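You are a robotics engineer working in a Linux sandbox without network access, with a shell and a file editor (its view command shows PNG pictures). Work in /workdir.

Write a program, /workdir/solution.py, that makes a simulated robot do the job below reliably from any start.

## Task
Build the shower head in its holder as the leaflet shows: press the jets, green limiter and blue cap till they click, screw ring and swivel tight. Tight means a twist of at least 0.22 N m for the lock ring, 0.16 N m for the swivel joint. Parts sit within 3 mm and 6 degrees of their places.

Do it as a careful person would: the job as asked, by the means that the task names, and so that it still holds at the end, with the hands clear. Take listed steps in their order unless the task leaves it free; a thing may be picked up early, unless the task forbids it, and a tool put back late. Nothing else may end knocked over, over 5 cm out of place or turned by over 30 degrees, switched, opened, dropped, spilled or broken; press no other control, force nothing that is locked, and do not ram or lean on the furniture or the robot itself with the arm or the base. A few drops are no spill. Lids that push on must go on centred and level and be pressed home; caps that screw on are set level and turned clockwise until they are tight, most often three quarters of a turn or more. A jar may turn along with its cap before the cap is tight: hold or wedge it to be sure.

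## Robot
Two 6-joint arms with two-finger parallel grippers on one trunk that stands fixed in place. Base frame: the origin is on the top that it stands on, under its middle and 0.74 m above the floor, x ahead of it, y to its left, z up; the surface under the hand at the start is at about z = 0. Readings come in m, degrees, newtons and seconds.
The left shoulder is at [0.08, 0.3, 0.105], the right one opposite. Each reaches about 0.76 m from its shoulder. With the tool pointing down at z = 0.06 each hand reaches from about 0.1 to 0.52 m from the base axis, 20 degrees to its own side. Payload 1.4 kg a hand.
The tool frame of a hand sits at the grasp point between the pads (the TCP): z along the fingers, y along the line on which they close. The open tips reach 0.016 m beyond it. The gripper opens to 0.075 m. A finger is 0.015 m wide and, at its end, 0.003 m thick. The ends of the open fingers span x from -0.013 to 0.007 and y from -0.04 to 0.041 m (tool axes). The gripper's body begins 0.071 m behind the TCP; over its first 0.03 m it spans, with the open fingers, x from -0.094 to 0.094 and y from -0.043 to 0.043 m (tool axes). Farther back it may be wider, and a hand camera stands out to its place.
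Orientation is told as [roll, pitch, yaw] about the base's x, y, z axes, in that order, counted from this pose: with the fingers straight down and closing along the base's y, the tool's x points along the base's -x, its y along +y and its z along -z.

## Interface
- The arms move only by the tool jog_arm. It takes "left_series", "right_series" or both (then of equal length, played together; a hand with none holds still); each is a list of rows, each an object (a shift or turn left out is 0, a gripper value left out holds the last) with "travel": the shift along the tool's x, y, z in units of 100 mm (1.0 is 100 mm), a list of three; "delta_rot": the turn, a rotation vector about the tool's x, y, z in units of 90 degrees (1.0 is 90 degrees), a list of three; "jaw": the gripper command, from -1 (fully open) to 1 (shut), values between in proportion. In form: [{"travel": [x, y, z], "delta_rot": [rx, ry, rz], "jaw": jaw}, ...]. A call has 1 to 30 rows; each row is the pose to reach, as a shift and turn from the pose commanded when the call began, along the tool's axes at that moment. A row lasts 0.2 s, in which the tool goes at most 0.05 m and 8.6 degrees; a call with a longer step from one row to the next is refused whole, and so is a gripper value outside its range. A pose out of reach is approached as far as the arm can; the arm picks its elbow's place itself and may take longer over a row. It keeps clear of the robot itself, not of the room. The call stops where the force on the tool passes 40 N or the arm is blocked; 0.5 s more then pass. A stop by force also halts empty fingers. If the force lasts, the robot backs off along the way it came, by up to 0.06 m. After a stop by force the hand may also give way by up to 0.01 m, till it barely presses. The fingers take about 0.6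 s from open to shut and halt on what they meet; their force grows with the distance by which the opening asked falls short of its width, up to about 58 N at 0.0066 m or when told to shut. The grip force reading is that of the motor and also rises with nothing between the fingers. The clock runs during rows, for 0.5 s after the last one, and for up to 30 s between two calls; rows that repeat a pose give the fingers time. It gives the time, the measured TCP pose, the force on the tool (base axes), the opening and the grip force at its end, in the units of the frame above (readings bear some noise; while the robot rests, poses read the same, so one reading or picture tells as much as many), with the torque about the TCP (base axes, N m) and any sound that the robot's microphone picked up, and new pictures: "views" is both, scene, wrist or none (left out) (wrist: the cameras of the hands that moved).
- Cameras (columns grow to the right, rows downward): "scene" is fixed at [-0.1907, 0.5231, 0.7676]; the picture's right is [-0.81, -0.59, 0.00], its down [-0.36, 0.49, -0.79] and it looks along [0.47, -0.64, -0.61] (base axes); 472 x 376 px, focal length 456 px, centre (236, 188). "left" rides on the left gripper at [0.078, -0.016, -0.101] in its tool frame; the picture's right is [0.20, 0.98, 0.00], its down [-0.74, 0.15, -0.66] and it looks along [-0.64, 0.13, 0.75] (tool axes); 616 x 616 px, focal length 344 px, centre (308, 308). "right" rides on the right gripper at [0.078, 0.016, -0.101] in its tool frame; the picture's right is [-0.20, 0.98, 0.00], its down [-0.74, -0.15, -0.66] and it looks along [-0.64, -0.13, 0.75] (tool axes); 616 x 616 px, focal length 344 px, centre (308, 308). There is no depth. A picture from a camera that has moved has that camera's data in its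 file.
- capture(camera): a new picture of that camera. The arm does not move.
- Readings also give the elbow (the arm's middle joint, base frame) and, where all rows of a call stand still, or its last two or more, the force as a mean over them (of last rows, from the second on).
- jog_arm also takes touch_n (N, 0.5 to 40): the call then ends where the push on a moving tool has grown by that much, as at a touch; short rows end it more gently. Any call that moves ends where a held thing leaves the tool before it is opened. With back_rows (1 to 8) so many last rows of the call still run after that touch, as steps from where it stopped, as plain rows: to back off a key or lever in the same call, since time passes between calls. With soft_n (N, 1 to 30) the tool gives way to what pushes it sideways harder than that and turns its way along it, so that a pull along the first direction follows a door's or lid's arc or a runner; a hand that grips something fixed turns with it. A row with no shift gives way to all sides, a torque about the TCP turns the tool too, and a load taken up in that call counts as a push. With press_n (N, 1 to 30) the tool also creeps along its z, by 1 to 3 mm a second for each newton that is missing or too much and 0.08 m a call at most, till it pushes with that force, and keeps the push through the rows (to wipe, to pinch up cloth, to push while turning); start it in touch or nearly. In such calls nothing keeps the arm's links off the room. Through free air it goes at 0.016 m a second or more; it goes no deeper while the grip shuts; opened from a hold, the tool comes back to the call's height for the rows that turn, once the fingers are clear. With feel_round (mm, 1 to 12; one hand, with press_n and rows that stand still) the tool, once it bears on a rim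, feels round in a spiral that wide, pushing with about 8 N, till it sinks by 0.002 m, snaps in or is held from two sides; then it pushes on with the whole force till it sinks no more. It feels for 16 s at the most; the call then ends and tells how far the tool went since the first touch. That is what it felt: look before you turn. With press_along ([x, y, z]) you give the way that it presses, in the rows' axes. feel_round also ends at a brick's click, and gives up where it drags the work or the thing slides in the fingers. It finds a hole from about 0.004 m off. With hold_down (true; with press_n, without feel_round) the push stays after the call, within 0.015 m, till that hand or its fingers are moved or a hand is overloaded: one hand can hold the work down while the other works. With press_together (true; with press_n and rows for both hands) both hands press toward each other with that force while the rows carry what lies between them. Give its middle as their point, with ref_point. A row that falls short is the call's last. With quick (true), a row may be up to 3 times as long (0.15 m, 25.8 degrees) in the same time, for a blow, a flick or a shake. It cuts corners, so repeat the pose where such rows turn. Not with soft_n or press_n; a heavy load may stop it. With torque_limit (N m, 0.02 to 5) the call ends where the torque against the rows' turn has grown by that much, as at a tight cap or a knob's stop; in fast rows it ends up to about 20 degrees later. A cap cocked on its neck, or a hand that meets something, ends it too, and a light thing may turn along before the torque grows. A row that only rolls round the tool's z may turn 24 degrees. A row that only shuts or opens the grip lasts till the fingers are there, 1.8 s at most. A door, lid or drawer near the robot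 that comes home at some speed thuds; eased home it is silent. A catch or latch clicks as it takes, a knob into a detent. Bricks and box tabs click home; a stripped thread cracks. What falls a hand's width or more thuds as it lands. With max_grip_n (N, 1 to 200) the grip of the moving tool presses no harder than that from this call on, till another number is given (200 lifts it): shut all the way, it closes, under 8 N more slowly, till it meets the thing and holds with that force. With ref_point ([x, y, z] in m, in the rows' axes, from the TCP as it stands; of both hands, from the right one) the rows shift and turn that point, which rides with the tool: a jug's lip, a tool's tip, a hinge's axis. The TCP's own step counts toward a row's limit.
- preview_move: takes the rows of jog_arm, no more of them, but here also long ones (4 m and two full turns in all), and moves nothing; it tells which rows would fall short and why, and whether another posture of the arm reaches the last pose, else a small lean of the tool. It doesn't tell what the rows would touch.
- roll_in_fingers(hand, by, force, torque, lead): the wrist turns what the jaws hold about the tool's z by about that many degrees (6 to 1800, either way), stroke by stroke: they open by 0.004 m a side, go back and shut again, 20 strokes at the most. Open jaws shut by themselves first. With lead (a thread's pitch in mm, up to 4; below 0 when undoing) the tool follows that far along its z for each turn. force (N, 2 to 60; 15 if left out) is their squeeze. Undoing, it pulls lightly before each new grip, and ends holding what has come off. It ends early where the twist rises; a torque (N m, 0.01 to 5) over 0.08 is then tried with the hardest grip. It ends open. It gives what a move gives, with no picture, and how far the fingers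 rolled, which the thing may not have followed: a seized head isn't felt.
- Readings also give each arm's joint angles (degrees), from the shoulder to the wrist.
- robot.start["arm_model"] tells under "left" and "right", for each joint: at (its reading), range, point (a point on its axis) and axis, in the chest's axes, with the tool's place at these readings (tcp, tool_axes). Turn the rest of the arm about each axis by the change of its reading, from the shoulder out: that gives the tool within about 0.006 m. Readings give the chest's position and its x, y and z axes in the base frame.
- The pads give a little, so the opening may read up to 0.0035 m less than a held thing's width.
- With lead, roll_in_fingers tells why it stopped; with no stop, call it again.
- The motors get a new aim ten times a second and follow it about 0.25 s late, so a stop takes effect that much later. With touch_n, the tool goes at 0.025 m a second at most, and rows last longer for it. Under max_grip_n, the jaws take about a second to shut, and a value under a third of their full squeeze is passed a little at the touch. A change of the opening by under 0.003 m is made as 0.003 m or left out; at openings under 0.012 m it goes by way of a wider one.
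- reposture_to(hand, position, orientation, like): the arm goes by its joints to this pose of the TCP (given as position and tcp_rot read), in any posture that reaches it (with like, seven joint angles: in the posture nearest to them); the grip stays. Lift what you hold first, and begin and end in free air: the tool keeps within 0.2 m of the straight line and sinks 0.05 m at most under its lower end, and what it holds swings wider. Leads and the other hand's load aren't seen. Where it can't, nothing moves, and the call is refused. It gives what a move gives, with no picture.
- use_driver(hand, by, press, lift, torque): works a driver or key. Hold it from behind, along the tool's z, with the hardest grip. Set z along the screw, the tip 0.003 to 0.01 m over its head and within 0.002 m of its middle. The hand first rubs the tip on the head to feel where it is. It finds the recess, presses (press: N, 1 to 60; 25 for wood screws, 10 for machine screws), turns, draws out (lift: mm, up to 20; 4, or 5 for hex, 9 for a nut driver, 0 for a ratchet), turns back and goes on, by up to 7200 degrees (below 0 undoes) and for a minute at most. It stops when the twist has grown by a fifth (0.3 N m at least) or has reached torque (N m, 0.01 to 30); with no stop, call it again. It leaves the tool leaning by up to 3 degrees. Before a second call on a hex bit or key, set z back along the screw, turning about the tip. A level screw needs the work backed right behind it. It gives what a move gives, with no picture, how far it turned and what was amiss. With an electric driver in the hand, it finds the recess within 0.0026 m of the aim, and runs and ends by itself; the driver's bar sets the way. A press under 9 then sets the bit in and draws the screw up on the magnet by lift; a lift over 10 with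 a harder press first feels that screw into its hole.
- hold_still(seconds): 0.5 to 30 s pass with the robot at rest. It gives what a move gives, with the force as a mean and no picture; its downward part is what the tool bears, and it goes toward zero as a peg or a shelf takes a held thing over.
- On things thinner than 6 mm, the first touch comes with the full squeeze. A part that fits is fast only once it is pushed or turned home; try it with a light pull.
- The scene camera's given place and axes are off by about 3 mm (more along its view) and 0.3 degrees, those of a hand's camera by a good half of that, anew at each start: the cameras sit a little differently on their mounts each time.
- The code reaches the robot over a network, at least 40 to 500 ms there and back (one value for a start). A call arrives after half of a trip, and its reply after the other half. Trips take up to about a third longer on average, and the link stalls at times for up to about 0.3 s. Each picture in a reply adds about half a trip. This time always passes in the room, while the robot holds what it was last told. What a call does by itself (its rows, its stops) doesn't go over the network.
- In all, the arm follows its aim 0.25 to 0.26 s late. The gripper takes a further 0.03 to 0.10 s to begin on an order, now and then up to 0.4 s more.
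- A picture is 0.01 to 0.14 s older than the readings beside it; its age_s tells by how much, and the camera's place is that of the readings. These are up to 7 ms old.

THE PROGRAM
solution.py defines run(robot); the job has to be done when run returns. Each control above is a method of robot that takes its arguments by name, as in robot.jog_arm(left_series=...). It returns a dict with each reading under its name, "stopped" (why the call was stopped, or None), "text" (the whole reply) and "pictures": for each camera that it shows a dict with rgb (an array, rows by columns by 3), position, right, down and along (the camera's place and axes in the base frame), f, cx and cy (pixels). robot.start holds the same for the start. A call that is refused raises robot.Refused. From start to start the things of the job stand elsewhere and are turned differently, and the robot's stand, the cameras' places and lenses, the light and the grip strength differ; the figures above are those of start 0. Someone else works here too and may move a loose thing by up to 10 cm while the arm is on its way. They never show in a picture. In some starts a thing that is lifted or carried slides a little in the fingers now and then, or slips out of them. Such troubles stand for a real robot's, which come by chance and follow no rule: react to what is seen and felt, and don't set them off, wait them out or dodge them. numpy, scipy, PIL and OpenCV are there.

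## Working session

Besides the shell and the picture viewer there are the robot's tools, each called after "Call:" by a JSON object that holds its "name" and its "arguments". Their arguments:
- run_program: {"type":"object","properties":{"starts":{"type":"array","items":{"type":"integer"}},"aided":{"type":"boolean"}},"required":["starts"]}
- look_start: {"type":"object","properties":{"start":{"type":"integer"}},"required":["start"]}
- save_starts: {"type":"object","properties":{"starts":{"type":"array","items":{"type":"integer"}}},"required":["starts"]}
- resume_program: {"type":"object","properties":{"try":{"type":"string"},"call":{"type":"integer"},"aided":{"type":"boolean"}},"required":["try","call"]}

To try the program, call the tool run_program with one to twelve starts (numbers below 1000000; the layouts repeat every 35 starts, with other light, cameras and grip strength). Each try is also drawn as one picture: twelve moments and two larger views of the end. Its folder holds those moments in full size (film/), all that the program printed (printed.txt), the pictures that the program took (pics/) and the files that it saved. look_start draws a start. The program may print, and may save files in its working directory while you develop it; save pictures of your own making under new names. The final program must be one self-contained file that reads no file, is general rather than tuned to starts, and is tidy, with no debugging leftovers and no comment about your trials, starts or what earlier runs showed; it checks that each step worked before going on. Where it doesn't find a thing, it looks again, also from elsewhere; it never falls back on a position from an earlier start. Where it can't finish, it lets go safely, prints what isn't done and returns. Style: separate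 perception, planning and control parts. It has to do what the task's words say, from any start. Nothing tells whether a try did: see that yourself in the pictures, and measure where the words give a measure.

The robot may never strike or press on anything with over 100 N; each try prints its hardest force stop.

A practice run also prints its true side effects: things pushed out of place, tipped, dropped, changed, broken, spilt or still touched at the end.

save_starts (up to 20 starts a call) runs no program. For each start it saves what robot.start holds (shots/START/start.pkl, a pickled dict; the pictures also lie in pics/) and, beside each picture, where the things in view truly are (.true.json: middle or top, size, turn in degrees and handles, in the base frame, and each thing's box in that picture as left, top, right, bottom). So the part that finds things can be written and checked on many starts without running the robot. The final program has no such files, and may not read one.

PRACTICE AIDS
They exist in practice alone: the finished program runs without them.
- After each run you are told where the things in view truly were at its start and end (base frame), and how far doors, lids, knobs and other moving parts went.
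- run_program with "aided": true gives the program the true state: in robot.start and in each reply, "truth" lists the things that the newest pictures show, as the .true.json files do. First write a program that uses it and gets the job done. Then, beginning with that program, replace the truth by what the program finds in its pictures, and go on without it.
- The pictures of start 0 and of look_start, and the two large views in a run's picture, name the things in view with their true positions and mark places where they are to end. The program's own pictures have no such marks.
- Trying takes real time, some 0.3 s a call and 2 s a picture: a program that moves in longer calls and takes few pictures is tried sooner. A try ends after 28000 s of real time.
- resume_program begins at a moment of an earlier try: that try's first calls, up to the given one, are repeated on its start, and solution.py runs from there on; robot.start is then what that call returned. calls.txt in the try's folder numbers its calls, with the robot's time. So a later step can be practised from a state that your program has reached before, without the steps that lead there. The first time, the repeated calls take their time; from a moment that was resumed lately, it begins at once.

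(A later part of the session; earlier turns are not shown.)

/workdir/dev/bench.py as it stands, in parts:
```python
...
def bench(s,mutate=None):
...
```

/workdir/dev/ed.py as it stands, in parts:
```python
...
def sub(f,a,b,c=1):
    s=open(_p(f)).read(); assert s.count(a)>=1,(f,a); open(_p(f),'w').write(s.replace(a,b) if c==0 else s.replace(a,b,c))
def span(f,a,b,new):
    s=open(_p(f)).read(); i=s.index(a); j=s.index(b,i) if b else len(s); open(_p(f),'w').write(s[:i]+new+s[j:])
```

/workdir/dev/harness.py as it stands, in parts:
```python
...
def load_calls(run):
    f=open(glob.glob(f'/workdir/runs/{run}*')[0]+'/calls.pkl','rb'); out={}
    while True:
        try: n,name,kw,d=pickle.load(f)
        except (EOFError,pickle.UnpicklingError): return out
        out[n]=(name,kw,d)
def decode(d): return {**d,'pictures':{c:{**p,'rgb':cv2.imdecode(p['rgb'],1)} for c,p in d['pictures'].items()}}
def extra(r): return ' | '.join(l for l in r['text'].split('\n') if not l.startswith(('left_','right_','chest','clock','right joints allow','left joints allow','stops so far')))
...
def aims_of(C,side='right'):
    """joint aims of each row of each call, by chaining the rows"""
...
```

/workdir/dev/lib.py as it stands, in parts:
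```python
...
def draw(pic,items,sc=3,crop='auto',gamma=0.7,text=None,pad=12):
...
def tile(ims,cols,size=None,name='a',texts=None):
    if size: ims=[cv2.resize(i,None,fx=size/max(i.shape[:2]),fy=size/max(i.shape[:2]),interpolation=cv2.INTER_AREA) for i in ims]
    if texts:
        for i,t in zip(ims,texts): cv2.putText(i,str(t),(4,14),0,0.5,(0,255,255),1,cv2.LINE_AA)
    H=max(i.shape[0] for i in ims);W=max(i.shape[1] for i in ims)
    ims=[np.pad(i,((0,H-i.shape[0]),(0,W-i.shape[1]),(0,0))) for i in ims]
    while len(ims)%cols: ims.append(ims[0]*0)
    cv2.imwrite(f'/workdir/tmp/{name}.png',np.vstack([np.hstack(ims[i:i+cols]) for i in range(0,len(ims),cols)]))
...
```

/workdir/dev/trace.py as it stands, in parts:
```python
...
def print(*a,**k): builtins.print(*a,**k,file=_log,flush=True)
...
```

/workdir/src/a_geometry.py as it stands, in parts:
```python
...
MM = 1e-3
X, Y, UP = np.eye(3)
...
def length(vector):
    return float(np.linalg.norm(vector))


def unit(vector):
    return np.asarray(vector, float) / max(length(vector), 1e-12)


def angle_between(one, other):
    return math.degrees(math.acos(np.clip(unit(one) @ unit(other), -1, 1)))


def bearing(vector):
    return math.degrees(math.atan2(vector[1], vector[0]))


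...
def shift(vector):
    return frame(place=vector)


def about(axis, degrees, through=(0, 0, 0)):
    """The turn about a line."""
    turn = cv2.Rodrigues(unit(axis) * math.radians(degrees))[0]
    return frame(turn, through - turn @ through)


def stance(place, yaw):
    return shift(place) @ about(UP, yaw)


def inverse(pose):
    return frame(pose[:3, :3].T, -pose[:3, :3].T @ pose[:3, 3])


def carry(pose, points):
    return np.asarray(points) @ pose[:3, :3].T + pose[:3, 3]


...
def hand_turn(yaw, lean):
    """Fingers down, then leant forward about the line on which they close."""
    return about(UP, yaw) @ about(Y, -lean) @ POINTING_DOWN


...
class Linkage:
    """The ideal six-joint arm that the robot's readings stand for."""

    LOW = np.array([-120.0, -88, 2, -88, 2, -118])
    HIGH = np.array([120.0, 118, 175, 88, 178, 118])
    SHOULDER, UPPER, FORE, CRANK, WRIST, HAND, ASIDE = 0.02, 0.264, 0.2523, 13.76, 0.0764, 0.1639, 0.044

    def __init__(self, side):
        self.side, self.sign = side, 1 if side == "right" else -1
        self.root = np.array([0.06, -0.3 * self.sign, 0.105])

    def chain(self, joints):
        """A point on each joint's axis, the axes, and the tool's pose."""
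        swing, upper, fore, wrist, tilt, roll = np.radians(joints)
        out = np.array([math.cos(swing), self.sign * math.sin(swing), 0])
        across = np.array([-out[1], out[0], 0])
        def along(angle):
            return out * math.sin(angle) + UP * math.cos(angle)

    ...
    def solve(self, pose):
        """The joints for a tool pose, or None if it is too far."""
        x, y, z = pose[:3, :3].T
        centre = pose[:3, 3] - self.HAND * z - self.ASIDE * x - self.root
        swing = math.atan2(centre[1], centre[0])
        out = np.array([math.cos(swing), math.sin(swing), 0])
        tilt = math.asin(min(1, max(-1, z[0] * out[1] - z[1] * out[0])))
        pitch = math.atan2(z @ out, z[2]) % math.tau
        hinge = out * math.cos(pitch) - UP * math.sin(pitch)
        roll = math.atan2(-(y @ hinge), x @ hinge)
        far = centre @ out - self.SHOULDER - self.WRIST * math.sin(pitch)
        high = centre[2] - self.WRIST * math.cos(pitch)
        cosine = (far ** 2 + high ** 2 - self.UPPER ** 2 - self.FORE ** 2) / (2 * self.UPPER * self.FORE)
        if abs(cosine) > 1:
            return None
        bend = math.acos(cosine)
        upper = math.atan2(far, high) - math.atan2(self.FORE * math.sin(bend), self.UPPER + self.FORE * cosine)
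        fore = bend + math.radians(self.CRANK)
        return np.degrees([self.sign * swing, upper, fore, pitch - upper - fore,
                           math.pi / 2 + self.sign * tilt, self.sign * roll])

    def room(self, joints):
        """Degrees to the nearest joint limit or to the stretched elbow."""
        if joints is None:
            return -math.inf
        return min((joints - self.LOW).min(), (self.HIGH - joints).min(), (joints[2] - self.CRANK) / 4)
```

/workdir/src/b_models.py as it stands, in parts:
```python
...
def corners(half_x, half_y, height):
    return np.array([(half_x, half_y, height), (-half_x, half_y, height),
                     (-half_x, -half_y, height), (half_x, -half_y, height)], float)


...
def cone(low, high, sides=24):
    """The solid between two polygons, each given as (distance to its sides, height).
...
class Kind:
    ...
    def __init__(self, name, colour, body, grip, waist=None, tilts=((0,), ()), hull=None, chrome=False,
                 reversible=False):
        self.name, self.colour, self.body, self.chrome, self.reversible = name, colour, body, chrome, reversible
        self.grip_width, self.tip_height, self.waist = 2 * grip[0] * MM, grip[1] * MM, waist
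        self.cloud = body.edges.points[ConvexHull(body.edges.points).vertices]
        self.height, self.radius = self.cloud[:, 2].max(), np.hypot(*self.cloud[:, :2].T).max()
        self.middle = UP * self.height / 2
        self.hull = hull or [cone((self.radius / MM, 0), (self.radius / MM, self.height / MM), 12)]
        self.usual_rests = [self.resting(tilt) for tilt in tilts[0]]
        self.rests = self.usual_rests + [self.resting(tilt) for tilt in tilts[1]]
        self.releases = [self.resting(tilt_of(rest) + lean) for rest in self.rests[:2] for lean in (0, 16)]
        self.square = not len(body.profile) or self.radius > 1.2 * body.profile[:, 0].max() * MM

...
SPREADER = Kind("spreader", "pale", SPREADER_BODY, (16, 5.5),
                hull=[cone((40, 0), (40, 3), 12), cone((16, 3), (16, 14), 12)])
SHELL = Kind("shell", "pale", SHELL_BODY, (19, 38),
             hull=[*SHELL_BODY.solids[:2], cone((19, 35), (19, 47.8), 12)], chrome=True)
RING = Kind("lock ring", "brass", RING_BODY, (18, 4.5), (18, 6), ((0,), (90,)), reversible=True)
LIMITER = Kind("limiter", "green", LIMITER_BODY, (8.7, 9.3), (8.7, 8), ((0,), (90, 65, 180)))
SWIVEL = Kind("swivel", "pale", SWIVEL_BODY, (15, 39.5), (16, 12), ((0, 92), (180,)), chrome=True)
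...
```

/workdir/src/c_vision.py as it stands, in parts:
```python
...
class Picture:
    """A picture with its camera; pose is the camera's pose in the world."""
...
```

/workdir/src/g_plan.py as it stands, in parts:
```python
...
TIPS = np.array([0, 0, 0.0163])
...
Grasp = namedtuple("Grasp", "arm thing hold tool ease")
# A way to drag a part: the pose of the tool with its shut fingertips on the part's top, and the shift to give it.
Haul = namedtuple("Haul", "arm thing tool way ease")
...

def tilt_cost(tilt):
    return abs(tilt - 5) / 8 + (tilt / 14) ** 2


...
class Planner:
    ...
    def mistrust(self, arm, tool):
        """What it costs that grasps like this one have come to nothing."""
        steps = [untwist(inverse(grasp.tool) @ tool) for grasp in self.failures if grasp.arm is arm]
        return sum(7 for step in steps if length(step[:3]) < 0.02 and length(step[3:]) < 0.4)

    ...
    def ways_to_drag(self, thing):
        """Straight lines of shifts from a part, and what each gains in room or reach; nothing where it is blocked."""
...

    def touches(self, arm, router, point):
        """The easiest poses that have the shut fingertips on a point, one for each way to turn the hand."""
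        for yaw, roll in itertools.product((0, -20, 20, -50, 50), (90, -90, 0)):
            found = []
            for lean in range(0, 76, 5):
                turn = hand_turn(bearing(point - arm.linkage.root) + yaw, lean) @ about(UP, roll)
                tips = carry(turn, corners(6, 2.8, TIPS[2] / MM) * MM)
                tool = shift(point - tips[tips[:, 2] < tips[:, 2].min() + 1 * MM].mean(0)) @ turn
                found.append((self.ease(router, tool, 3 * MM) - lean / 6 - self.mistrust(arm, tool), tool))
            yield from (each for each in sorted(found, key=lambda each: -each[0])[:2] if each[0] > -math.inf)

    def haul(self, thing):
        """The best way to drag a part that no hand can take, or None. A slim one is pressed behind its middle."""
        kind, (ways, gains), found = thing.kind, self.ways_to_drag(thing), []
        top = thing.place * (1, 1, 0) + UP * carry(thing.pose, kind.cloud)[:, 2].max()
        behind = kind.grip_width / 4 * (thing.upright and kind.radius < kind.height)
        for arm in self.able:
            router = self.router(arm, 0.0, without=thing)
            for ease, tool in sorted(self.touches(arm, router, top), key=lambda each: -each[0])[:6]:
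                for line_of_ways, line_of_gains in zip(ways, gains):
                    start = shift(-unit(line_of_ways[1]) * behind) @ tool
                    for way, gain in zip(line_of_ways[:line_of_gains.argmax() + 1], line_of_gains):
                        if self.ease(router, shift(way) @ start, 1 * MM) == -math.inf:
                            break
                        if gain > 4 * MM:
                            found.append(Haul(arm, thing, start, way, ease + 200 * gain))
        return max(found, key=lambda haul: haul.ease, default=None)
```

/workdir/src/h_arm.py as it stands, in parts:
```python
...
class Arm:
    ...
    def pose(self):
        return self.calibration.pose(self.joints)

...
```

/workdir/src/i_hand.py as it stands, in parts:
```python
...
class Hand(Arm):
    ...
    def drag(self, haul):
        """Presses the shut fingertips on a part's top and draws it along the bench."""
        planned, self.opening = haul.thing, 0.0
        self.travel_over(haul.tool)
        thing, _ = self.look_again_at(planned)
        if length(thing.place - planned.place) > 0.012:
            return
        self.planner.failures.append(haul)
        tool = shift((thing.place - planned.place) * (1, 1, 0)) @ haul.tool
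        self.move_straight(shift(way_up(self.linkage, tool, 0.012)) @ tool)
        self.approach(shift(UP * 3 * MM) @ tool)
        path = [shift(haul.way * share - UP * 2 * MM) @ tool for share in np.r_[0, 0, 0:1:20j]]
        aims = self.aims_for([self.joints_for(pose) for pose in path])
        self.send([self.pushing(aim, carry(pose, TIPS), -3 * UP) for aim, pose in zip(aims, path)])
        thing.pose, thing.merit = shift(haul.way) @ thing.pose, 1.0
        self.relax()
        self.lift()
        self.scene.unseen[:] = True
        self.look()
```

```bash
cd /workdir && export OMP_NUM_THREADS=1 && python3 -c "
exec(open('dev/harness.py').read())
rows=[]
for run in ['043_start11','043_start34']:
  C=load_calls(run)
  for side in ('left','right'):
    A=aims_of(C,side); L=Linkage(side)
    for n in A:
        name,kw,d=C[n]
        if A[n][-1] is None or extra(d): continue
        q=np.delete(d[side+'_joint angles'],2); a=A[n][-1]
        rows.append((a[2]-13.76,*(q-a)[1:4],(L.pose(q)-L.pose(a))[2,3]*1e3,n,len(A[n]),min(x[2] for x in A[n] if x is not None)-13.76))
R=np.array(rows)
for lo,hi in ((0,10),(10,14),(14,18),(18,22),(22,26),(26,30),(30,40),(40,60),(60,200)):
    r=R[(R[:,0]>=lo)&(R[:,0]<hi)]
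    if len(r): print(lo,hi,len(r),'mean',r[:,1:5].mean(0),'sd',r[:,1:5].std(0),'max',np.abs(r[:,1:5]).max(0))
print(R[R[:,0]<24][:70])
"
```

```text
0 10 11 mean [-2.33  3.18 -2.06  9.92] sd [1.22 2.55 1.28 7.93] max [ 4.45  7.34  4.35 24.1 ]
10 14 13 mean [-1.1   2.01 -1.05  1.24] sd [1.18 1.58 1.12 8.34] max [ 3.73  6.26  3.35 18.36]
14 18 10 mean [-0.5   0.77 -0.44  0.11] sd [0.97 1.42 1.91 8.9 ] max [ 1.92  2.62  4.91 15.13]
18 22 29 mean [ 0.03  0.4   0.48 -5.17] sd [ 0.88  0.9   1.   10.32] max [ 1.44  1.83  2.69 20.76]
22 26 33 mean [ 0.08  0.14  0.61 -4.14] sd [ 1.28  1.21  1.06 10.69] max [ 3.71  3.13  3.07 29.02]
26 30 38 mean [-0.38  0.5   0.24 -0.13] sd [0.91 0.88 0.76 6.03] max [ 1.82  1.92  1.71 17.27]
30 40 328 mean [ 0.5  -1.06  0.52  1.58] sd [ 1.54  1.86  1.39 10.14] max [ 5.11  8.07  6.05 66.86]
40 60 374 mean [-0.22 -0.35 -0.2   4.34] sd [ 1.38  0.92  1.62 15.44] max [ 6.93  3.82  9.45 95.1 ]
60 200 247 mean [-0.18 -0.26  0.15  2.49] sd [ 0.94  0.71  1.23 11.18] max [ 5.75  3.73  7.78 75.21]
[[ 16.67  -0.72   0.37  -4.91   9.89  17.     4.    16.67]
 [ 21.03  -1.06   1.01  -0.66   6.37 108.    26.    21.03]
 [  8.52  -3.07   6.12  -3.58   1.37 109.     6.     8.52]
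 [  9.04  -2.26   4.1   -2.14   2.33 110.     2.     9.04]
 [ 18.02   0.09  -1.78   0.8    9.3  118.    26.    18.02]
 [  9.24  -0.79  -0.2   -0.58  11.97 119.     2.     9.24]
 [ 22.94   0.97  -0.6    1.08  -9.7  170.     9.    20.34]
 [ 23.59   0.95   0.15   0.55 -13.22 171.     2.    23.59]
 [ 22.56   0.88   0.18   0.99 -13.88 172.     9.    19.91]
 [ 23.03   0.96  -0.19   0.87 -11.91 173.     2.    23.03]
 [ 23.5    1.04  -0.36   1.16 -12.38 174.     2.    23.5 ]
 [ 23.96  -1.61   0.58  -1.61  18.26 175.    22.    23.96]
 [ 17.87   0.13  -1.13   0.78   4.12 351.    15.    17.87]
 [ 21.26  -1.07   1.28  -1.02   5.98 375.    17.    21.26]
 [ 11.32  -1.61   0.62  -1.22  18.36 376.     6.    11.32]
 [ 21.23  -1.02   1.21  -0.13   2.93 381.     7.    21.23]
 [ 12.11  -1.42   3.13  -1.37  -2.53 382.     6.    12.11]
 [  9.59  -2.69   1.65  -1.47  24.1  383.     2.     9.59]
 [ 22.17   3.71  -3.13   3.07 -29.02 385.     3.    15.88]
 [ 13.68  -1.12   1.66  -1.06   4.05 386.     3.    13.68]
 [ 21.85  -0.77   0.49   0.59   3.39 391.     8.    21.85]
 [ 14.52  -1.03   1.02  -0.4    5.8  392.     6.    14.52]
 [  9.79  -1.55   0.75  -1.12  16.28 393.     2.     9.79]
 [ 22.79   1.45  -0.25   1.09 -18.42 395.     3.    16.29]
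 [ 10.38  -3.73   6.26  -3.35   6.95 396.     3.    10.38]
 [  9.73  -0.2   -1.09  -0.06   9.42 401.     7.     9.73]
 [ 20.91  -0.15  -0.77  -0.33   8.56 403.     5.    12.52]
 [  3.1   -4.45   7.34  -4.35  11.25 404.     3.     3.1 ]
 [ 21.25  -0.73   1.09   0.59  -1.75 409.    10.    21.25]
 [ 14.39  -1.92   2.25  -1.51  10.42 410.     6.    14.39]
 [ 11.3   -1.54   2.14  -1.11   5.61 411.     2.    11.3 ]
 [ 22.19   1.49  -1.85   1.69  -8.68 413.     3.    16.74]
 [  2.58  -1.79   2.56  -1.99   8.26 414.     3.     2.58]
 [ 21.87  -0.6    1.17   0.45  -3.52 419.     8.    21.87]
 [ 14.58  -1.44   2.06  -1.21   5.26 420.     5.    14.58]
 [ 11.41  -2.19   2.63  -2.05  12.6  421.     2.    11.41]
 [ 22.81   2.63  -2.07   1.95 -21.04 423.     3.    17.11]
 [  6.27  -4.06   4.97  -3.73  22.08 424.     3.     6.27]
 [ 12.81   0.02   1.13  -0.98  -4.74 426.     9.     7.08]
 [ 22.5   -0.1   -0.16   0.19   1.76 429.     9.    14.02]
 [ 13.61  -1.2    2.23  -1.27   1.36 430.     5.    13.61]
 [ 22.42  -1.58   1.62   0.08   5.61 103.    16.    22.42]
 [ 17.08  -1.45   2.46   0.13  -2.11 104.     6.    17.08]
 [ 12.59  -0.08   0.45   1.18  -6.21 105.     9.     8.32]
 [  7.    -2.01   3.84  -1.46  -0.49 106.     2.     7.  ]
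 [ 23.37   0.56  -1.13   1.99  -4.7  112.    29.    23.37]
 [ 18.5   -0.92   1.14   1.19  -1.58 113.     5.    18.5 ]
 [ 14.52  -0.4    2.62  -0.99 -12.12 114.     9.    10.78]
 [ 11.14   0.46   0.9    0.58 -14.04 115.     9.     6.13]
 [  5.45  -2.74   4.89  -2.14   2.56 116.     2.     5.45]
 [ 23.15   0.81   1.19   0.88 -21.27 142.     9.    20.44]
 [ 20.24  -0.32   0.5    1.11  -3.59 143.     9.    17.25]
 [ 22.55   0.91  -0.11   1.58 -14.77 144.     9.    19.79]
 [ 21.59   0.74   0.75   1.28 -18.38 145.     9.    18.73]
 [ 19.57   0.86   0.37   1.05 -16.16 146.     9.    16.48]
 [ 23.07  -1.47   1.37   0.22   5.84 156.     9.    20.53]
 [ 23.25  -1.49   1.39   0.12   6.28 157.     2.    23.25]
 [ 23.7    0.65   0.34   0.96 -13.04 208.     9.    20.94]
 [ 21.67   0.36   1.47   0.42 -16.47 209.     9.    18.71]
 [ 19.34   0.62   0.7    1.03 -15.67 210.     9.    16.1 ]
 [ 18.6    0.9    0.84   0.51 -18.35 211.     9.    15.24]
 [ 18.7    1.19   0.34   1.42 -20.76 212.     9.    15.32]
 [ 16.29   0.92  -0.95   2.09 -10.06 213.     9.    12.45]
 [ 17.47   1.17  -0.63   2.01 -15.13 214.     2.    17.47]
 [ 18.23   1.29  -0.59   1.95 -16.72 215.     2.    18.23]
 [ 23.61   0.45  -1.07   2.05  -2.96 253.     9.    20.78]
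 [ 23.7    0.85  -0.86   2.03  -8.9  254.     9.    20.91]
 [ 22.33   0.75   0.51   1.17 -15.07 255.     9.    19.42]
 [ 19.85   1.44  -0.51   1.7  -17.06 256.     9.    16.67]
 [ 19.27   1.38  -0.23   1.47 -17.87 257.     9.    15.98]]
```

```bash
cd /workdir && export OMP_NUM_THREADS=1 && python3 -c "
exec(open('dev/harness.py').read())
C=load_calls('043_start11'); ims=[]
for n in (376,382,386,392):
    d=decode(C[n][2])
    if 'left' not in d['pictures']: continue
    p=Picture(d['pictures']['left'],'left'); b=inverse(p.told)
    print(n,p.told[:3,3],[(t['name'],t['centre'],t.get('tilt')) for t in d['truth']])
    ims.append(draw(p,[(SHELL_BODY,b@stance((.741,.09,0),179)),(HOLDER,b@stance((.558,.01,0),90)),(RING_BODY,b@stance((.733,-.116,0),0))],sc=1,crop=None,text=str(n)))
tile(ims,2)
"
```

```text
376 [0.61 0.13 0.08] [('water spreader', [0.558, 0.009, 0.041], 0), ('back shell', [0.741, 0.09, 0.024], 0), ('grit filter', [0.391, -0.205, 0.011], 0), ('jet insert', [0.524, 0.044, 0.023], 0), ('jet insert', [0.524, -0.024, 0.023], 0), ('jet insert', [0.592, 0.044, 0.023], 0), ('jet insert', [0.592, -0.024, 0.023], 0), ('lock ring', [0.733, -0.116, 0.006], 0), ('flow limiter', [0.438, 0.012, 0.008], 0), ('swivel joint', [0.531, 0.134, 0.016], 92), ('dust cap', [0.359, -0.028, 0.009], 0), ('shower face plate', [0.558, 0.01, 0.053], 0), ('leaflet', [0.643, 0.292, 0.133], 0)]
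382 [0.6  0.13 0.06] [('water spreader', [0.558, 0.009, 0.041], 0), ('back shell', [0.741, 0.09, 0.024], 0), ('grit filter', [0.391, -0.205, 0.011], 0), ('jet insert', [0.524, 0.044, 0.023], 0), ('jet insert', [0.524, -0.024, 0.023], 0), ('jet insert', [0.592, 0.044, 0.023], 0), ('jet insert', [0.592, -0.024, 0.023], 0), ('lock ring', [0.733, -0.116, 0.006], 0), ('flow limiter', [0.438, 0.012, 0.008], 0), ('swivel joint', [0.531, 0.134, 0.016], 92), ('dust cap', [0.359, -0.028, 0.009], 0), ('shower face plate', [0.558, 0.01, 0.053], 0), ('leaflet', [0.643, 0.292, 0.133], 0)]
392 [0.6  0.1  0.07] [('water spreader', [0.558, 0.009, 0.041], 0), ('back shell', [0.741, 0.09, 0.024], 0), ('grit filter', [0.391, -0.205, 0.011], 0), ('jet insert', [0.524, -0.024, 0.023], 0), ('jet insert', [0.592, 0.044, 0.023], 0), ('jet insert', [0.592, -0.024, 0.023], 0), ('lock ring', [0.733, -0.116, 0.006], 0), ('flow limiter', [0.438, 0.012, 0.008], 0), ('dust cap', [0.359, -0.028, 0.009], 0), ('shower face plate', [0.558, 0.01, 0.053], 0), ('leaflet', [0.643, 0.292, 0.133], 0)]
```

View /workdir/tmp/a.png

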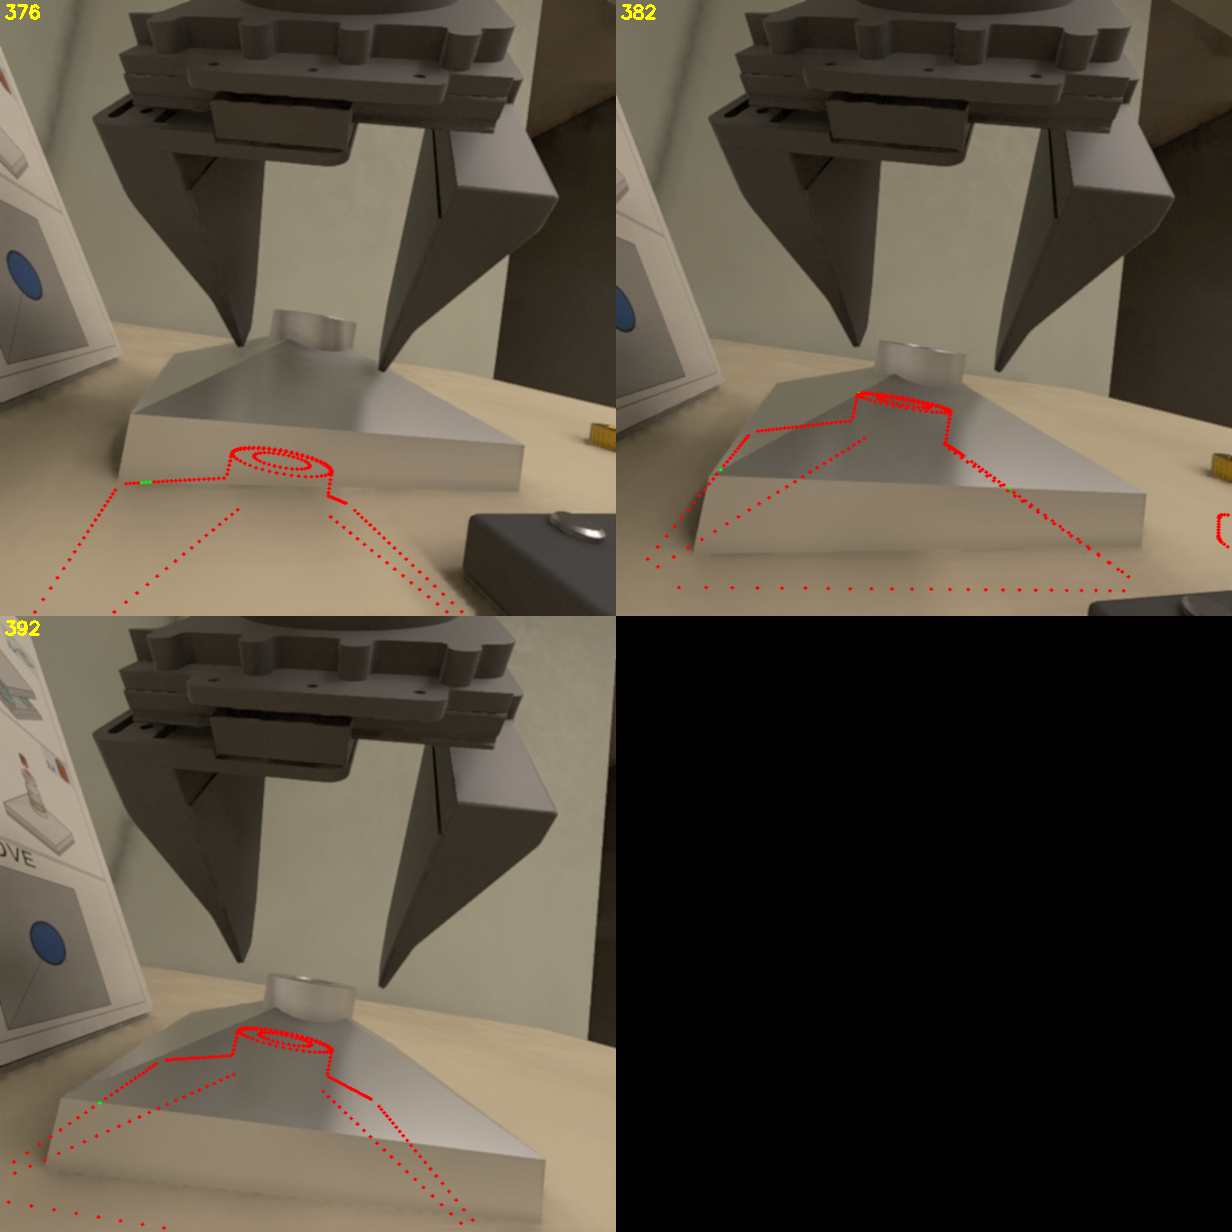

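```bash
cd /workdir && export OMP_NUM_THREADS=1 && cp -r src old/v9 && python3 - <<'E'
exec(open('dev/ed.py').read())
sub('src/a_geometry.py','''        """The joints for a tool pose, or None if it is too far."""''','''        """The joints for a tool pose, or None if it is too far. A straight arm shakes, so the elbow stays bent."""''')
sub('src/a_geometry.py','''        if abs(cosine) > 1:
            return None
        bend = math.acos(cosine)
        upper = math.atan2(far, high) - math.atan2(self.FORE * math.sin(bend), self.UPPER + self.FORE * cosine)
''','''        if not -1 < cosine < 1.05:
            return None
        bend = math.acos(min(cosine, math.cos(math.radians(self.LEAST_BEND))))
        upper = math.atan2(far, high) - math.atan2(self.FORE * math.sin(bend), self.UPPER + self.FORE * math.cos(bend))
''')
sub('src/a_geometry.py','''0.0764, 0.1639, 0.044
''','''0.0764, 0.1639, 0.044
    LEAST_BEND = 17
''')
sub('src/a_geometry.py','(joints[2] - self.CRANK) / 4)','(joints[2] - self.CRANK - self.LEAST_BEND + 1) / 4)')
span('src/g_plan.py','    def touches(self, arm, router, point):','        return max(found, key=lambda haul: haul.ease, default=None)','''    def easiest(self, arm, router, tools):
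        """The few easiest of some tool poses for dragging, each with its ease."""
        eases = [self.ease(router, tool, 2 * MM) - angle_between(tool[:3, 2], -UP) / 6 - self.mistrust(arm, tool)
                 for tool in tools]
        return [(eases[index], tools[index]) for index in np.argsort(eases)[::-1][:6] if eases[index] > -math.inf]

    def haul(self, thing):
        """The best way to drag a part that no hand can take, or None."""
        (ways, gains), found = self.ways_to_drag(thing), []
        for arm in self.able:
            router, wary = self.router(arm, 0.0, without=thing), self.router(arm, 0.0)
            hooked = self.easiest(arm, router, hooks(thing, arm.linkage.root))
            for line_of_ways, line_of_gains in zip(ways, gains):
                heading, count = unit(line_of_ways[1]), line_of_gains.argmax() + 1
                for ease, tool in hooked + self.easiest(arm, wary, pushes(thing, heading)) if count > 1 else ():
                    for way, gain in zip(line_of_ways[:count], line_of_gains):
                        if self.ease(router, shift(way + 0.015 * heading) @ tool, 1 * MM) == -math.inf:
                            break
                        if gain > 4 * MM:
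                            found.append(Haul(arm, thing, tool, way + 0.015 * heading, ease + 200 * gain))
''')
sub('src/g_plan.py','''def tilt_cost(tilt):''','''def tips_at(point, yaw, lean, roll):
    """The tool pose that has the lowest edge of the shut fingertips on a point."""
    turn = hand_turn(yaw, lean) @ about(UP, roll)
    tips = carry(turn, corners(6, 2.8, TIPS[2] / MM) * MM)
    return shift(point - tips[tips[:, 2] < tips[:, 2].min() + 1 * MM].mean(0)) @ turn


def hooks(thing, root):
    """Tool poses with the shut fingertips in a part's bore, if it has one."""
    top = thing.place + thing.kind.middle
    turns = itertools.product((0, -20, 20, -50, 50), range(0, 81, 5), (90, -90, 0))
    return [tips_at(top, bearing(top - root) + yaw, lean, roll) for yaw, lean, roll in turns
            if thing.upright and thing.kind.bored]


def pushes(thing, heading):
    """Tool poses with a flat side of the shut fingers at the bench, just behind a part that is to go this way."""
    back = ((carry(thing.pose, thing.kind.cloud) - thing.place) @ heading).min() - 0.014
    behind, tools = thing.place * (1, 1, 0) + back * heading + UP * 3 * MM, []
    for side, skew, lean in itertools.product((90, -90), (0, -20, 20), range(0, 66, 5)):
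        yaw = bearing(heading) - side + skew
        point = behind + carry(about(UP, yaw), X * lean / 6 * MM)
        tools += [tips_at(point, yaw, lean, roll) for roll in (0, side)]
    return tools


def tilt_cost(tilt):''')
sub('src/g_plan.py',"# A way to drag a part: the pose of the tool with its shut fingertips on the part's top, and the shift to give it.","# A way to drag a part: the pose of the tool with its shut fingertips at the part, and the shift to give it.")
sub('src/b_models.py','''                 reversible=False):
        self.name, self.colour, self.body, self.chrome, self.reversible = name, colour, body, chrome, reversible
''','''                 bored=False, reversible=False):
        self.name, self.colour, self.body = name, colour, body
        self.chrome, self.bored, self.reversible = chrome, bored, reversible
''')
sub('src/b_models.py','cone((16, 3), (16, 14), 12)])','cone((16, 3), (16, 14), 12)], bored=True)')
sub('src/b_models.py','cone((19, 35), (19, 47.8), 12)], chrome=True)','cone((19, 35), (19, 47.8), 12)], chrome=True, bored=True)')
sub('src/b_models.py','((0,), (90,)), reversible=True)\nLIMITER','((0,), (90,)), bored=True, reversible=True)\nLIMITER')
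sub('src/i_hand.py','''"""Presses the shut fingertips on a part's top and draws it along the bench."""''','''"""Sets the shut fingertips lightly in a part's bore or on the bench behind it, and moves it along."""''')
sub('src/i_hand.py','''        if length(thing.place - planned.place) > 0.012:
            return
''','''        if length(thing.place - planned.place) > 0.012 or thing.upright != planned.upright:
            return
''')
sub('src/i_hand.py','-3 * UP) for aim, pose','-2.5 * UP) for aim, pose')
E
tail -22 src/g_plan.py; cat dev/ed.py; cat dev/bench2.sh; time python3 dev/bench.py '[11,34]'
```

```text
    def easiest(self, arm, router, tools):
        """The few easiest of some tool poses for dragging, each with its ease."""
        eases = [self.ease(router, tool, 2 * MM) - angle_between(tool[:3, 2], -UP) / 6 - self.mistrust(arm, tool)
                 for tool in tools]
        return [(eases[index], tools[index]) for index in np.argsort(eases)[::-1][:6] if eases[index] > -math.inf]

    def haul(self, thing):
        """The best way to drag a part that no hand can take, or None."""
        (ways, gains), found = self.ways_to_drag(thing), []
        for arm in self.able:
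            router, wary = self.router(arm, 0.0, without=thing), self.router(arm, 0.0)
            hooked = self.easiest(arm, router, hooks(thing, arm.linkage.root))
            for line_of_ways, line_of_gains in zip(ways, gains):
                heading, count = unit(line_of_ways[1]), line_of_gains.argmax() + 1
                for ease, tool in hooked + self.easiest(arm, wary, pushes(thing, heading)) if count > 1 else ():
                    for way, gain in zip(line_of_ways[:count], line_of_gains):
                        if self.ease(router, shift(way + 0.015 * heading) @ tool, 1 * MM) == -math.inf:
                            break
                        if gain > 4 * MM:
                            found.append(Haul(arm, thing, tool, way + 0.015 * heading, ease + 200 * gain))
        return max(found, key=lambda haul: haul.ease, default=None)
def _p(f): return f'/workdir/src/{f}.py' if '/' not in f else f
def sub(f,a,b,c=1):
    s=open(_p(f)).read(); assert s.count(a)>=1,(f,a); open(_p(f),'w').write(s.replace(a,b) if c==0 else s.replace(a,b,c))
def span(f,a,b,new):
    s=open(_p(f)).read(); i=s.index(a); j=s.index(b,i) if b else len(s); open(_p(f),'w').write(s[:i]+new+s[j:])
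#!/bin/bash
export OMP_NUM_THREADS=1; cd /workdir
python3 dev/bench.py "($1)[0::2]" > /tmp/b0.txt 2>&1 &  python3 dev/bench.py "($1)[1::2]" > /tmp/b1.txt 2>&1; wait; cat /tmp/b0.txt /tmp/b1.txt
11 l30/39 | r30/42 | r16/25>0 r45/28 | Hl50/4[-12. -43.] r52/19>0 l45/24 | l0/25>0 l38/23 | Hl70/16[-87.  23.] Hl55/31[-120.    0.] l45/25[79s] | Hr60/35[-145.  -39.] r45/24 | l24/25>0 l38/32 | l-72/23>16 l45/32 | r0/26>0 l45/27 | l16/24>0 l45/24
34 l0/45 | r30/43 | l0/26>0 r45/30 | l16/24>0 l-10/37 | l0/25>0 l30/32 | l56/22>0 l30/33 | Hr65/34[-117. -117.] r45/25 | l38/37 | r-54/25>0 l38/41 | l38/35 | l8/24>0 l38/34
real	2m32.456s
user	2m32.247s
sys	0m0.156s
```

Call:
{"name": "run_program", "arguments": {"starts": [11,46], "aided": true}}

```text
start 11: the program ran to its end; ended at 1809 s after 726 calls; force stops 1, the hardest at 40 N; side effects: none; picture: runs/044_start11/film.png
truly, at the start (base frame, m): water spreader middle [0.355, 0.159, 0.007], turned 37.0 degrees; back shell middle [0.787, 0.077, 0.024], turned 178.0 degrees; grit filter middle [0.391, -0.205, 0.011], turned 167.0 degrees; jet insert middle [0.416, -0.096, 0.01], turned -144.0 degrees; jet insert middle [0.262, -0.192, 0.01], turned 178.0 degrees; jet insert middle [0.691, 0.003, 0.01], turned 170.0 degrees; jet insert middle [0.468, -0.115, 0.01], turned 158.0 degrees; lock ring middle [0.733, -0.116, 0.006], turned 129.0 degrees; flow limiter middle [0.438, 0.012, 0.008], turned 116.0 degrees; swivel joint middle [0.531, 0.134, 0.016], turned 136.0 degrees; dust cap middle [0.359, -0.028, 0.009], turned -134.0 degrees; leaflet middle [0.644, 0.287, 0.133], turned -3.0 degrees; shower face plate middle [0.558, 0.01, 0.053], turned 0.0 degrees
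truly, at the end (base frame, m): back shell middle [0.558, 0.01, 0.048], turned 151.0 degrees; grit filter middle [0.391, -0.205, 0.011], turned 167.0 degrees; jet insert middle [0.525, 0.045, 0.023], turned -138.0 degrees; lock ring middle [0.733, -0.116, 0.006], turned 129.0 degrees; flow limiter middle [0.438, 0.012, 0.008], turned 116.0 degrees; swivel joint middle [0.531, 0.134, 0.016], turned 136.0 degrees; dust cap middle [0.359, -0.028, 0.009], turned -134.0 degrees

start 46: the program ran to its end; ended at 617 s after 274 calls; force stops 0; side effects: none; picture: runs/044_start46/film.png
truly, at the start (base frame, m): water spreader middle [0.355, 0.159, 0.007], turned 37.0 degrees; back shell middle [0.787, 0.077, 0.024], turned 178.0 degrees; grit filter middle [0.391, -0.205, 0.011], turned 167.0 degrees; jet insert middle [0.416, -0.096, 0.01], turned -144.0 degrees; jet insert middle [0.262, -0.192, 0.01], turned 178.0 degrees; jet insert middle [0.691, 0.003, 0.01], turned 170.0 degrees; jet insert middle [0.468, -0.115, 0.01], turned 158.0 degrees; lock ring middle [0.733, -0.116, 0.006], turned 129.0 degrees; flow limiter middle [0.438, 0.012, 0.008], turned 116.0 degrees; swivel joint middle [0.531, 0.134, 0.016], turned 136.0 degrees; dust cap middle [0.359, -0.028, 0.009], turned -134.0 degrees; leaflet middle [0.645, 0.287, 0.133], turned -3.0 degrees; shower face plate middle [0.558, 0.01, 0.053], turned 0.0 degrees
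truly, at the end (base frame, m): water spreader middle [0.355, 0.159, 0.007], turned 37.0 degrees; back shell middle [0.787, 0.077, 0.024], turned 178.0 degrees; grit filter middle [0.391, -0.205, 0.011], turned 167.0 degrees; jet insert middle [0.524, 0.044, 0.023], turned -146.0 degrees; jet insert middle [0.524, -0.024, 0.023], turned -165.0 degrees; jet insert middle [0.685, -0.027, 0.01], turned 178.0 degrees; jet insert middle [0.592, -0.024, 0.023], turned -172.0 degrees; lock ring middle [0.733, -0.116, 0.006], turned 129.0 degrees; flow limiter middle [0.438, 0.012, 0.008], turned 116.0 degrees; swivel joint middle [0.531, 0.134, 0.016], turned 136.0 degrees; dust cap middle [0.359, -0.028, 0.009], turned -134.0 degrees
```

```bash
cd /workdir && grep -vE "sight_mark|  load|  turn|close_on" runs/044_start11/log.txt | cut -c1-190 | sed -n '18,100p'; echo; grep -vE "sight_mark|  load|  turn|close_on" runs/044_start46/log.txt | cut -c1-190 | sed -n '20,70p'
```

```text
#97 line_up yaw 19 stroke 0 ease 16.9
#100 enter (3.0 1.2 -1.2) (1.2 1.6 -5.0)
      #103 !! stopped in row 2 (right hand): the arm was blocked; the commanded pose is now the measured one
#103 push False F [0.3, 0.3, 0.1] (1.5 5.3 2.1)
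#107 in_place jet True fast False h 1.4 q0.78/47 T(-26 -36 24)/0
#115 come_down tilt 38 stroke 0 q0.73/64 mark (1.0 -0.4 -0.2)
      #118 !! heard: snap | stopped in row 2 (right hand): the arm was blocked (hand on something outside); the commanded pose is now the measured one
#118 push True F [0.6, 0.3, -0.3] (-0.6 2.7 0.1)
#122 in_place jet True fast True h -0.2 q0.74/55 T(-26 -36 23)/0
#122 haul jet (-5 -133 10) by left lean 45 ease 7 way (-63 -118 10)
      #134 !! stopped in row 2 (left hand): the force on the tool passed its limit at 40 N (the readings are from after the stop); the commanded pose is now the measured one
#137 drag jet(-65 -117 9)1/0 T(1 -134 10)/0 T(-26 -36 23)/0 jet(-6 -134 10)51/0 T(1 -134 10)/0 T(-26 -36 23)/0
#137 plan jet (-65 -117 9) tilt0 0 by right tilt 48 w 22 ease 20.3 relay to 0
Trying again: the jet has been moved.
#140 search True she(66 -227 24)49 swi(122 26 16)33 lim(2 119 8)34 spr(151 201 7)36 fil(-214 164 11)34 cap(-35 196 8)47 jet(-6 -134 10)51 loc(-123 -176 5)32
#140 haul jet (-6 -134 10) by left lean 45 ease -0 way (-64 -118 10)
#151 drag jet(-30 -131 9)50/0 T(-22 -130 10)/0 T(-26 -36 23)/0
#151 haul jet (-30 -131 9) by right lean 45 ease 3 way (43 -111 9)
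#166 drag jet(-2 -122 9)45/0 T(6 -123 10)/0 T(-26 -36 23)/0
#166 haul jet (-2 -122 9) by right lean 45 ease 4 way (42 -110 9) [4s]
#179 drag jet(-2 -122 9)43/0 T(7 -123 10)/0 T(-26 -36 23)/0
#179 haul jet (-2 -122 9) by right lean 45 ease -3 way (41 -110 9) [3s]
#193 drag jet(-1 -122 9)46/0 T(8 -123 10)/0 T(-26 -36 23)/0
#193 haul jet (-1 -122 9) by left lean 45 ease -8 way (-45 -110 9) [3s]
#204 drag jet(-6 -121 9)47/0 T(1 -122 10)/0 T(-26 -36 23)/0
#204 haul jet (-6 -121 9) by left lean 45 ease -10 way (-66 -121 9)
#215 drag jet(-34 -118 9)49/0 T(-26 32 23)/0 T(-26 -118 10)/0
#215 plan jet (-34 -118 9) tilt0 0 by right tilt 52 w 22 ease 6.6 relay to 0
#245 put_down (40 350 0) now jet(28 373 10)48/0 T(33 371 10)/0
#245 plan jet (28 373 10) tilt0 0 by left tilt 45 w 22 ease 24.0 direct
#257 line_up yaw -19 stroke 0 ease 19.1
#259 enter (0.5 -1.3 -5.8)
      #263 !! heard: snap | stopped in row 2 (left hand): the arm was blocked; the commanded pose is now the measured one
#263 push True F [0.0, 0.0, -0.9] (0.5 -5.0 -0.8)
#268 in_place jet True fast True h -0.1 q0.75/48 T(42 -35 23)/0
#268 plan spreader (151 201 7) tilt0 0 by left tilt 0 w 32 ease 24.3 relay to 0 [4s]
#283 put_down (130 260 0) now spr(133 270 6)72/0 T(142 268 7)/0
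#283 plan spreader (133 270 6) tilt0 0 by left tilt 38 w 32 ease 23.4 direct
#295 line_up yaw 1 stroke 0 ease 12.2
#297 enter (-0.4 -0.2 -16.0)
#303 in_place spreader True fast True h 0.7 q0.73/140 T(8 -1 41)/0
#303 haul shell (68 -228 23) by left lean 65 ease 18 way (91 -141 23) [3s]
#319 drag she(89 -149 23)99/0 T(99 -151 24)/0
#319 plan shell (89 -149 23) tilt0 0 by left tilt 52 w 38 ease 20.4 relay to 0
#349 put_down (40 350 0) now she(40 355 25)67/1 T(49 354 24)/0
#349 plan shell (40 355 25) tilt0 1 by right tilt 45 w 38 ease 26.5 direct
Trying again: the shell can't be put in as it is held.
#366 put_down (40 350 0) now she(30 361 25)127/0 T(38 360 24)/0
#366 plan shell (30 361 25) tilt0 0 by left tilt 0 w 38 ease 26.2 relay to 0 [6s]
#386 put_down (40 350 0) now she(43 358 26)100/1 T(51 357 24)/0
#386 plan shell (43 358 26) tilt0 1 by left tilt 45 w 38 ease 23.2 direct
#397 line_up yaw 121 stroke 0 ease 14.4
#399 enter (-1.7 0.7 -12.2)
#410 in_place shell False fast True h 0.0 q0.15/236 T(8 -1 48)/0
#428 search False lim(2 119 8)34 loc(-122 -175 5)41 cap(-41 200 9)46 swi(124 25 16)34 fil(-215 166 11)16 [11s]
Trying again: no shell was found.
Trying again: no shell was found.
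Trying again: no shell was found.
Trying again: no shell was found.
Trying again: no shell was found.
Trying again: no shell was found.
Trying again: no shell was found.
      #658 !! right hand out of reach, approached as far as the arm can: row 2 (row 2: joint 4 at its end (1 is at the shoulder); short by 0.007 m and 0.0 degrees)
Trying again: the robot keeps the right arm from where it was sent.
Trying again: no shell was found.
Trying again: no shell was found.
Giving up: no shell was found. Not done: shell, lock ring, limiter, swivel, filter, cap.
cpu 336

      #88 !! stopped in row 2 (right hand): the arm was blocked; the commanded pose is now the measured one
#88 push False F [0.8, 1.0, 0.1] (2.9 2.0 2.0)
#92 in_place jet True fast False h 1.3 q0.83/63 T(-40 -34 24)/0
#102 come_down tilt 38 stroke 0 q0.82/61 mark (0.1 -0.1 -0.5)
      #105 !! stopped in row 2 (right hand): the arm was blocked (hand on something outside); the commanded pose is now the measured one
#105 push False F [0.0, -0.5, 0.0] (2.6 3.0 0.9)
#109 in_place jet True fast False h 1.4 q0.74/62 T(-41 -34 24)/0
#120 come_down tilt 38 stroke 0 q0.72/64 mark (-0.2 -0.6 0.1)
      #123 !! stopped in row 2 (right hand): the arm was blocked (hand on something outside); the commanded pose is now the measured one
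#123 push False F [1.4, 1.0, -0.4] (2.2 1.7 1.3)
#127 in_place jet True fast False h 1.2 q0.69/57 T(-41 -34 24)/0
#138 come_down tilt 38 stroke 0 q0.83/58 mark (0.1 0.3 -0.7)
      #141 !! stopped in row 2 (right hand): the arm was blocked (hand on something outside); the commanded pose is now the measured one
#141 push False F [0.0, -0.6, 1.5] (-7.0 -3.9 -1.0)
#145 in_place jet True fast False h 1.2 q0.76/64 T(-40 -35 24)/0
#156 come_down tilt 38 stroke 0 q0.81/65 mark (-0.2 -0.9 -0.0)
      #159 !! heard: snap | stopped in row 2 (right hand): the arm was blocked (hand on something outside); the commanded pose is now the measured one
#159 push True F [-0.6, 0.7, 0.3] (1.3 1.7 -0.7)
#163 in_place jet True fast True h 0.2 q0.77/45 T(-41 -34 23)/0
#163 haul jet (-7 -132 10) by left lean 45 ease 5 way (-65 -116 10)
#173 drag jet(-39 -127 10)47/0 T(-44 -128 10)/0 T(-41 -34 23)/0
#173 plan jet (-39 -127 10) tilt0 0 by right tilt 52 w 22 ease 18.6 relay to 0
Trying again: a pose is out of the right arm's reach.
#183 plan jet (-37 -127 9) tilt0 0 by right tilt 52 w 22 ease 11.6 relay to 0
Trying again: a pose is out of the right arm's reach.
#191 plan jet (-36 -129 10) tilt0 0 by right tilt 52 w 22 ease 4.3 relay to 0
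Trying again: a pose is out of the right arm's reach.
#199 plan jet (-37 -128 10) tilt0 0 by right tilt 52 w 22 ease -2.7 relay to 0
Trying again: a pose is out of the right arm's reach.
#208 plan jet (-38 -128 9) tilt0 0 by right tilt 52 w 22 ease -9.6 relay to 0
Trying again: a pose is out of the right arm's reach.
#216 plan jet (-37 -128 9) tilt0 0 by right tilt 52 w 22 ease -16.6 relay to 0
Trying again: a pose is out of the right arm's reach.
#224 plan jet (-37 -127 9) tilt0 0 by right tilt 52 w 22 ease -23.6 relay to 0
Trying again: a pose is out of the right arm's reach.
#232 plan jet (-37 -127 9) tilt0 0 by right tilt 52 w 22 ease -30.5 relay to 0
Trying again: a pose is out of the right arm's reach.
#240 plan jet (-37 -127 9) tilt0 0 by right tilt 52 w 22 ease -37.5 relay to 0
Trying again: a pose is out of the right arm's reach.
#248 plan jet (-37 -127 9) tilt0 0 by right tilt 52 w 22 ease -44.5 relay to 0
Trying again: a pose is out of the right arm's reach.
#256 plan jet (-37 -127 9) tilt0 0 by right tilt 52 w 22 ease -51.5 relay to 0
Trying again: a pose is out of the right arm's reach.
#264 plan jet (-36 -127 9) tilt0 0 by right tilt 52 w 22 ease -58.6 relay to 0
Trying again: a pose is out of the right arm's reach.
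Giving up: a pose is out of the right arm's reach. Not done: jet, spreader, shell, lock ring, limiter, swivel, filter, cap.
cpu 73
```

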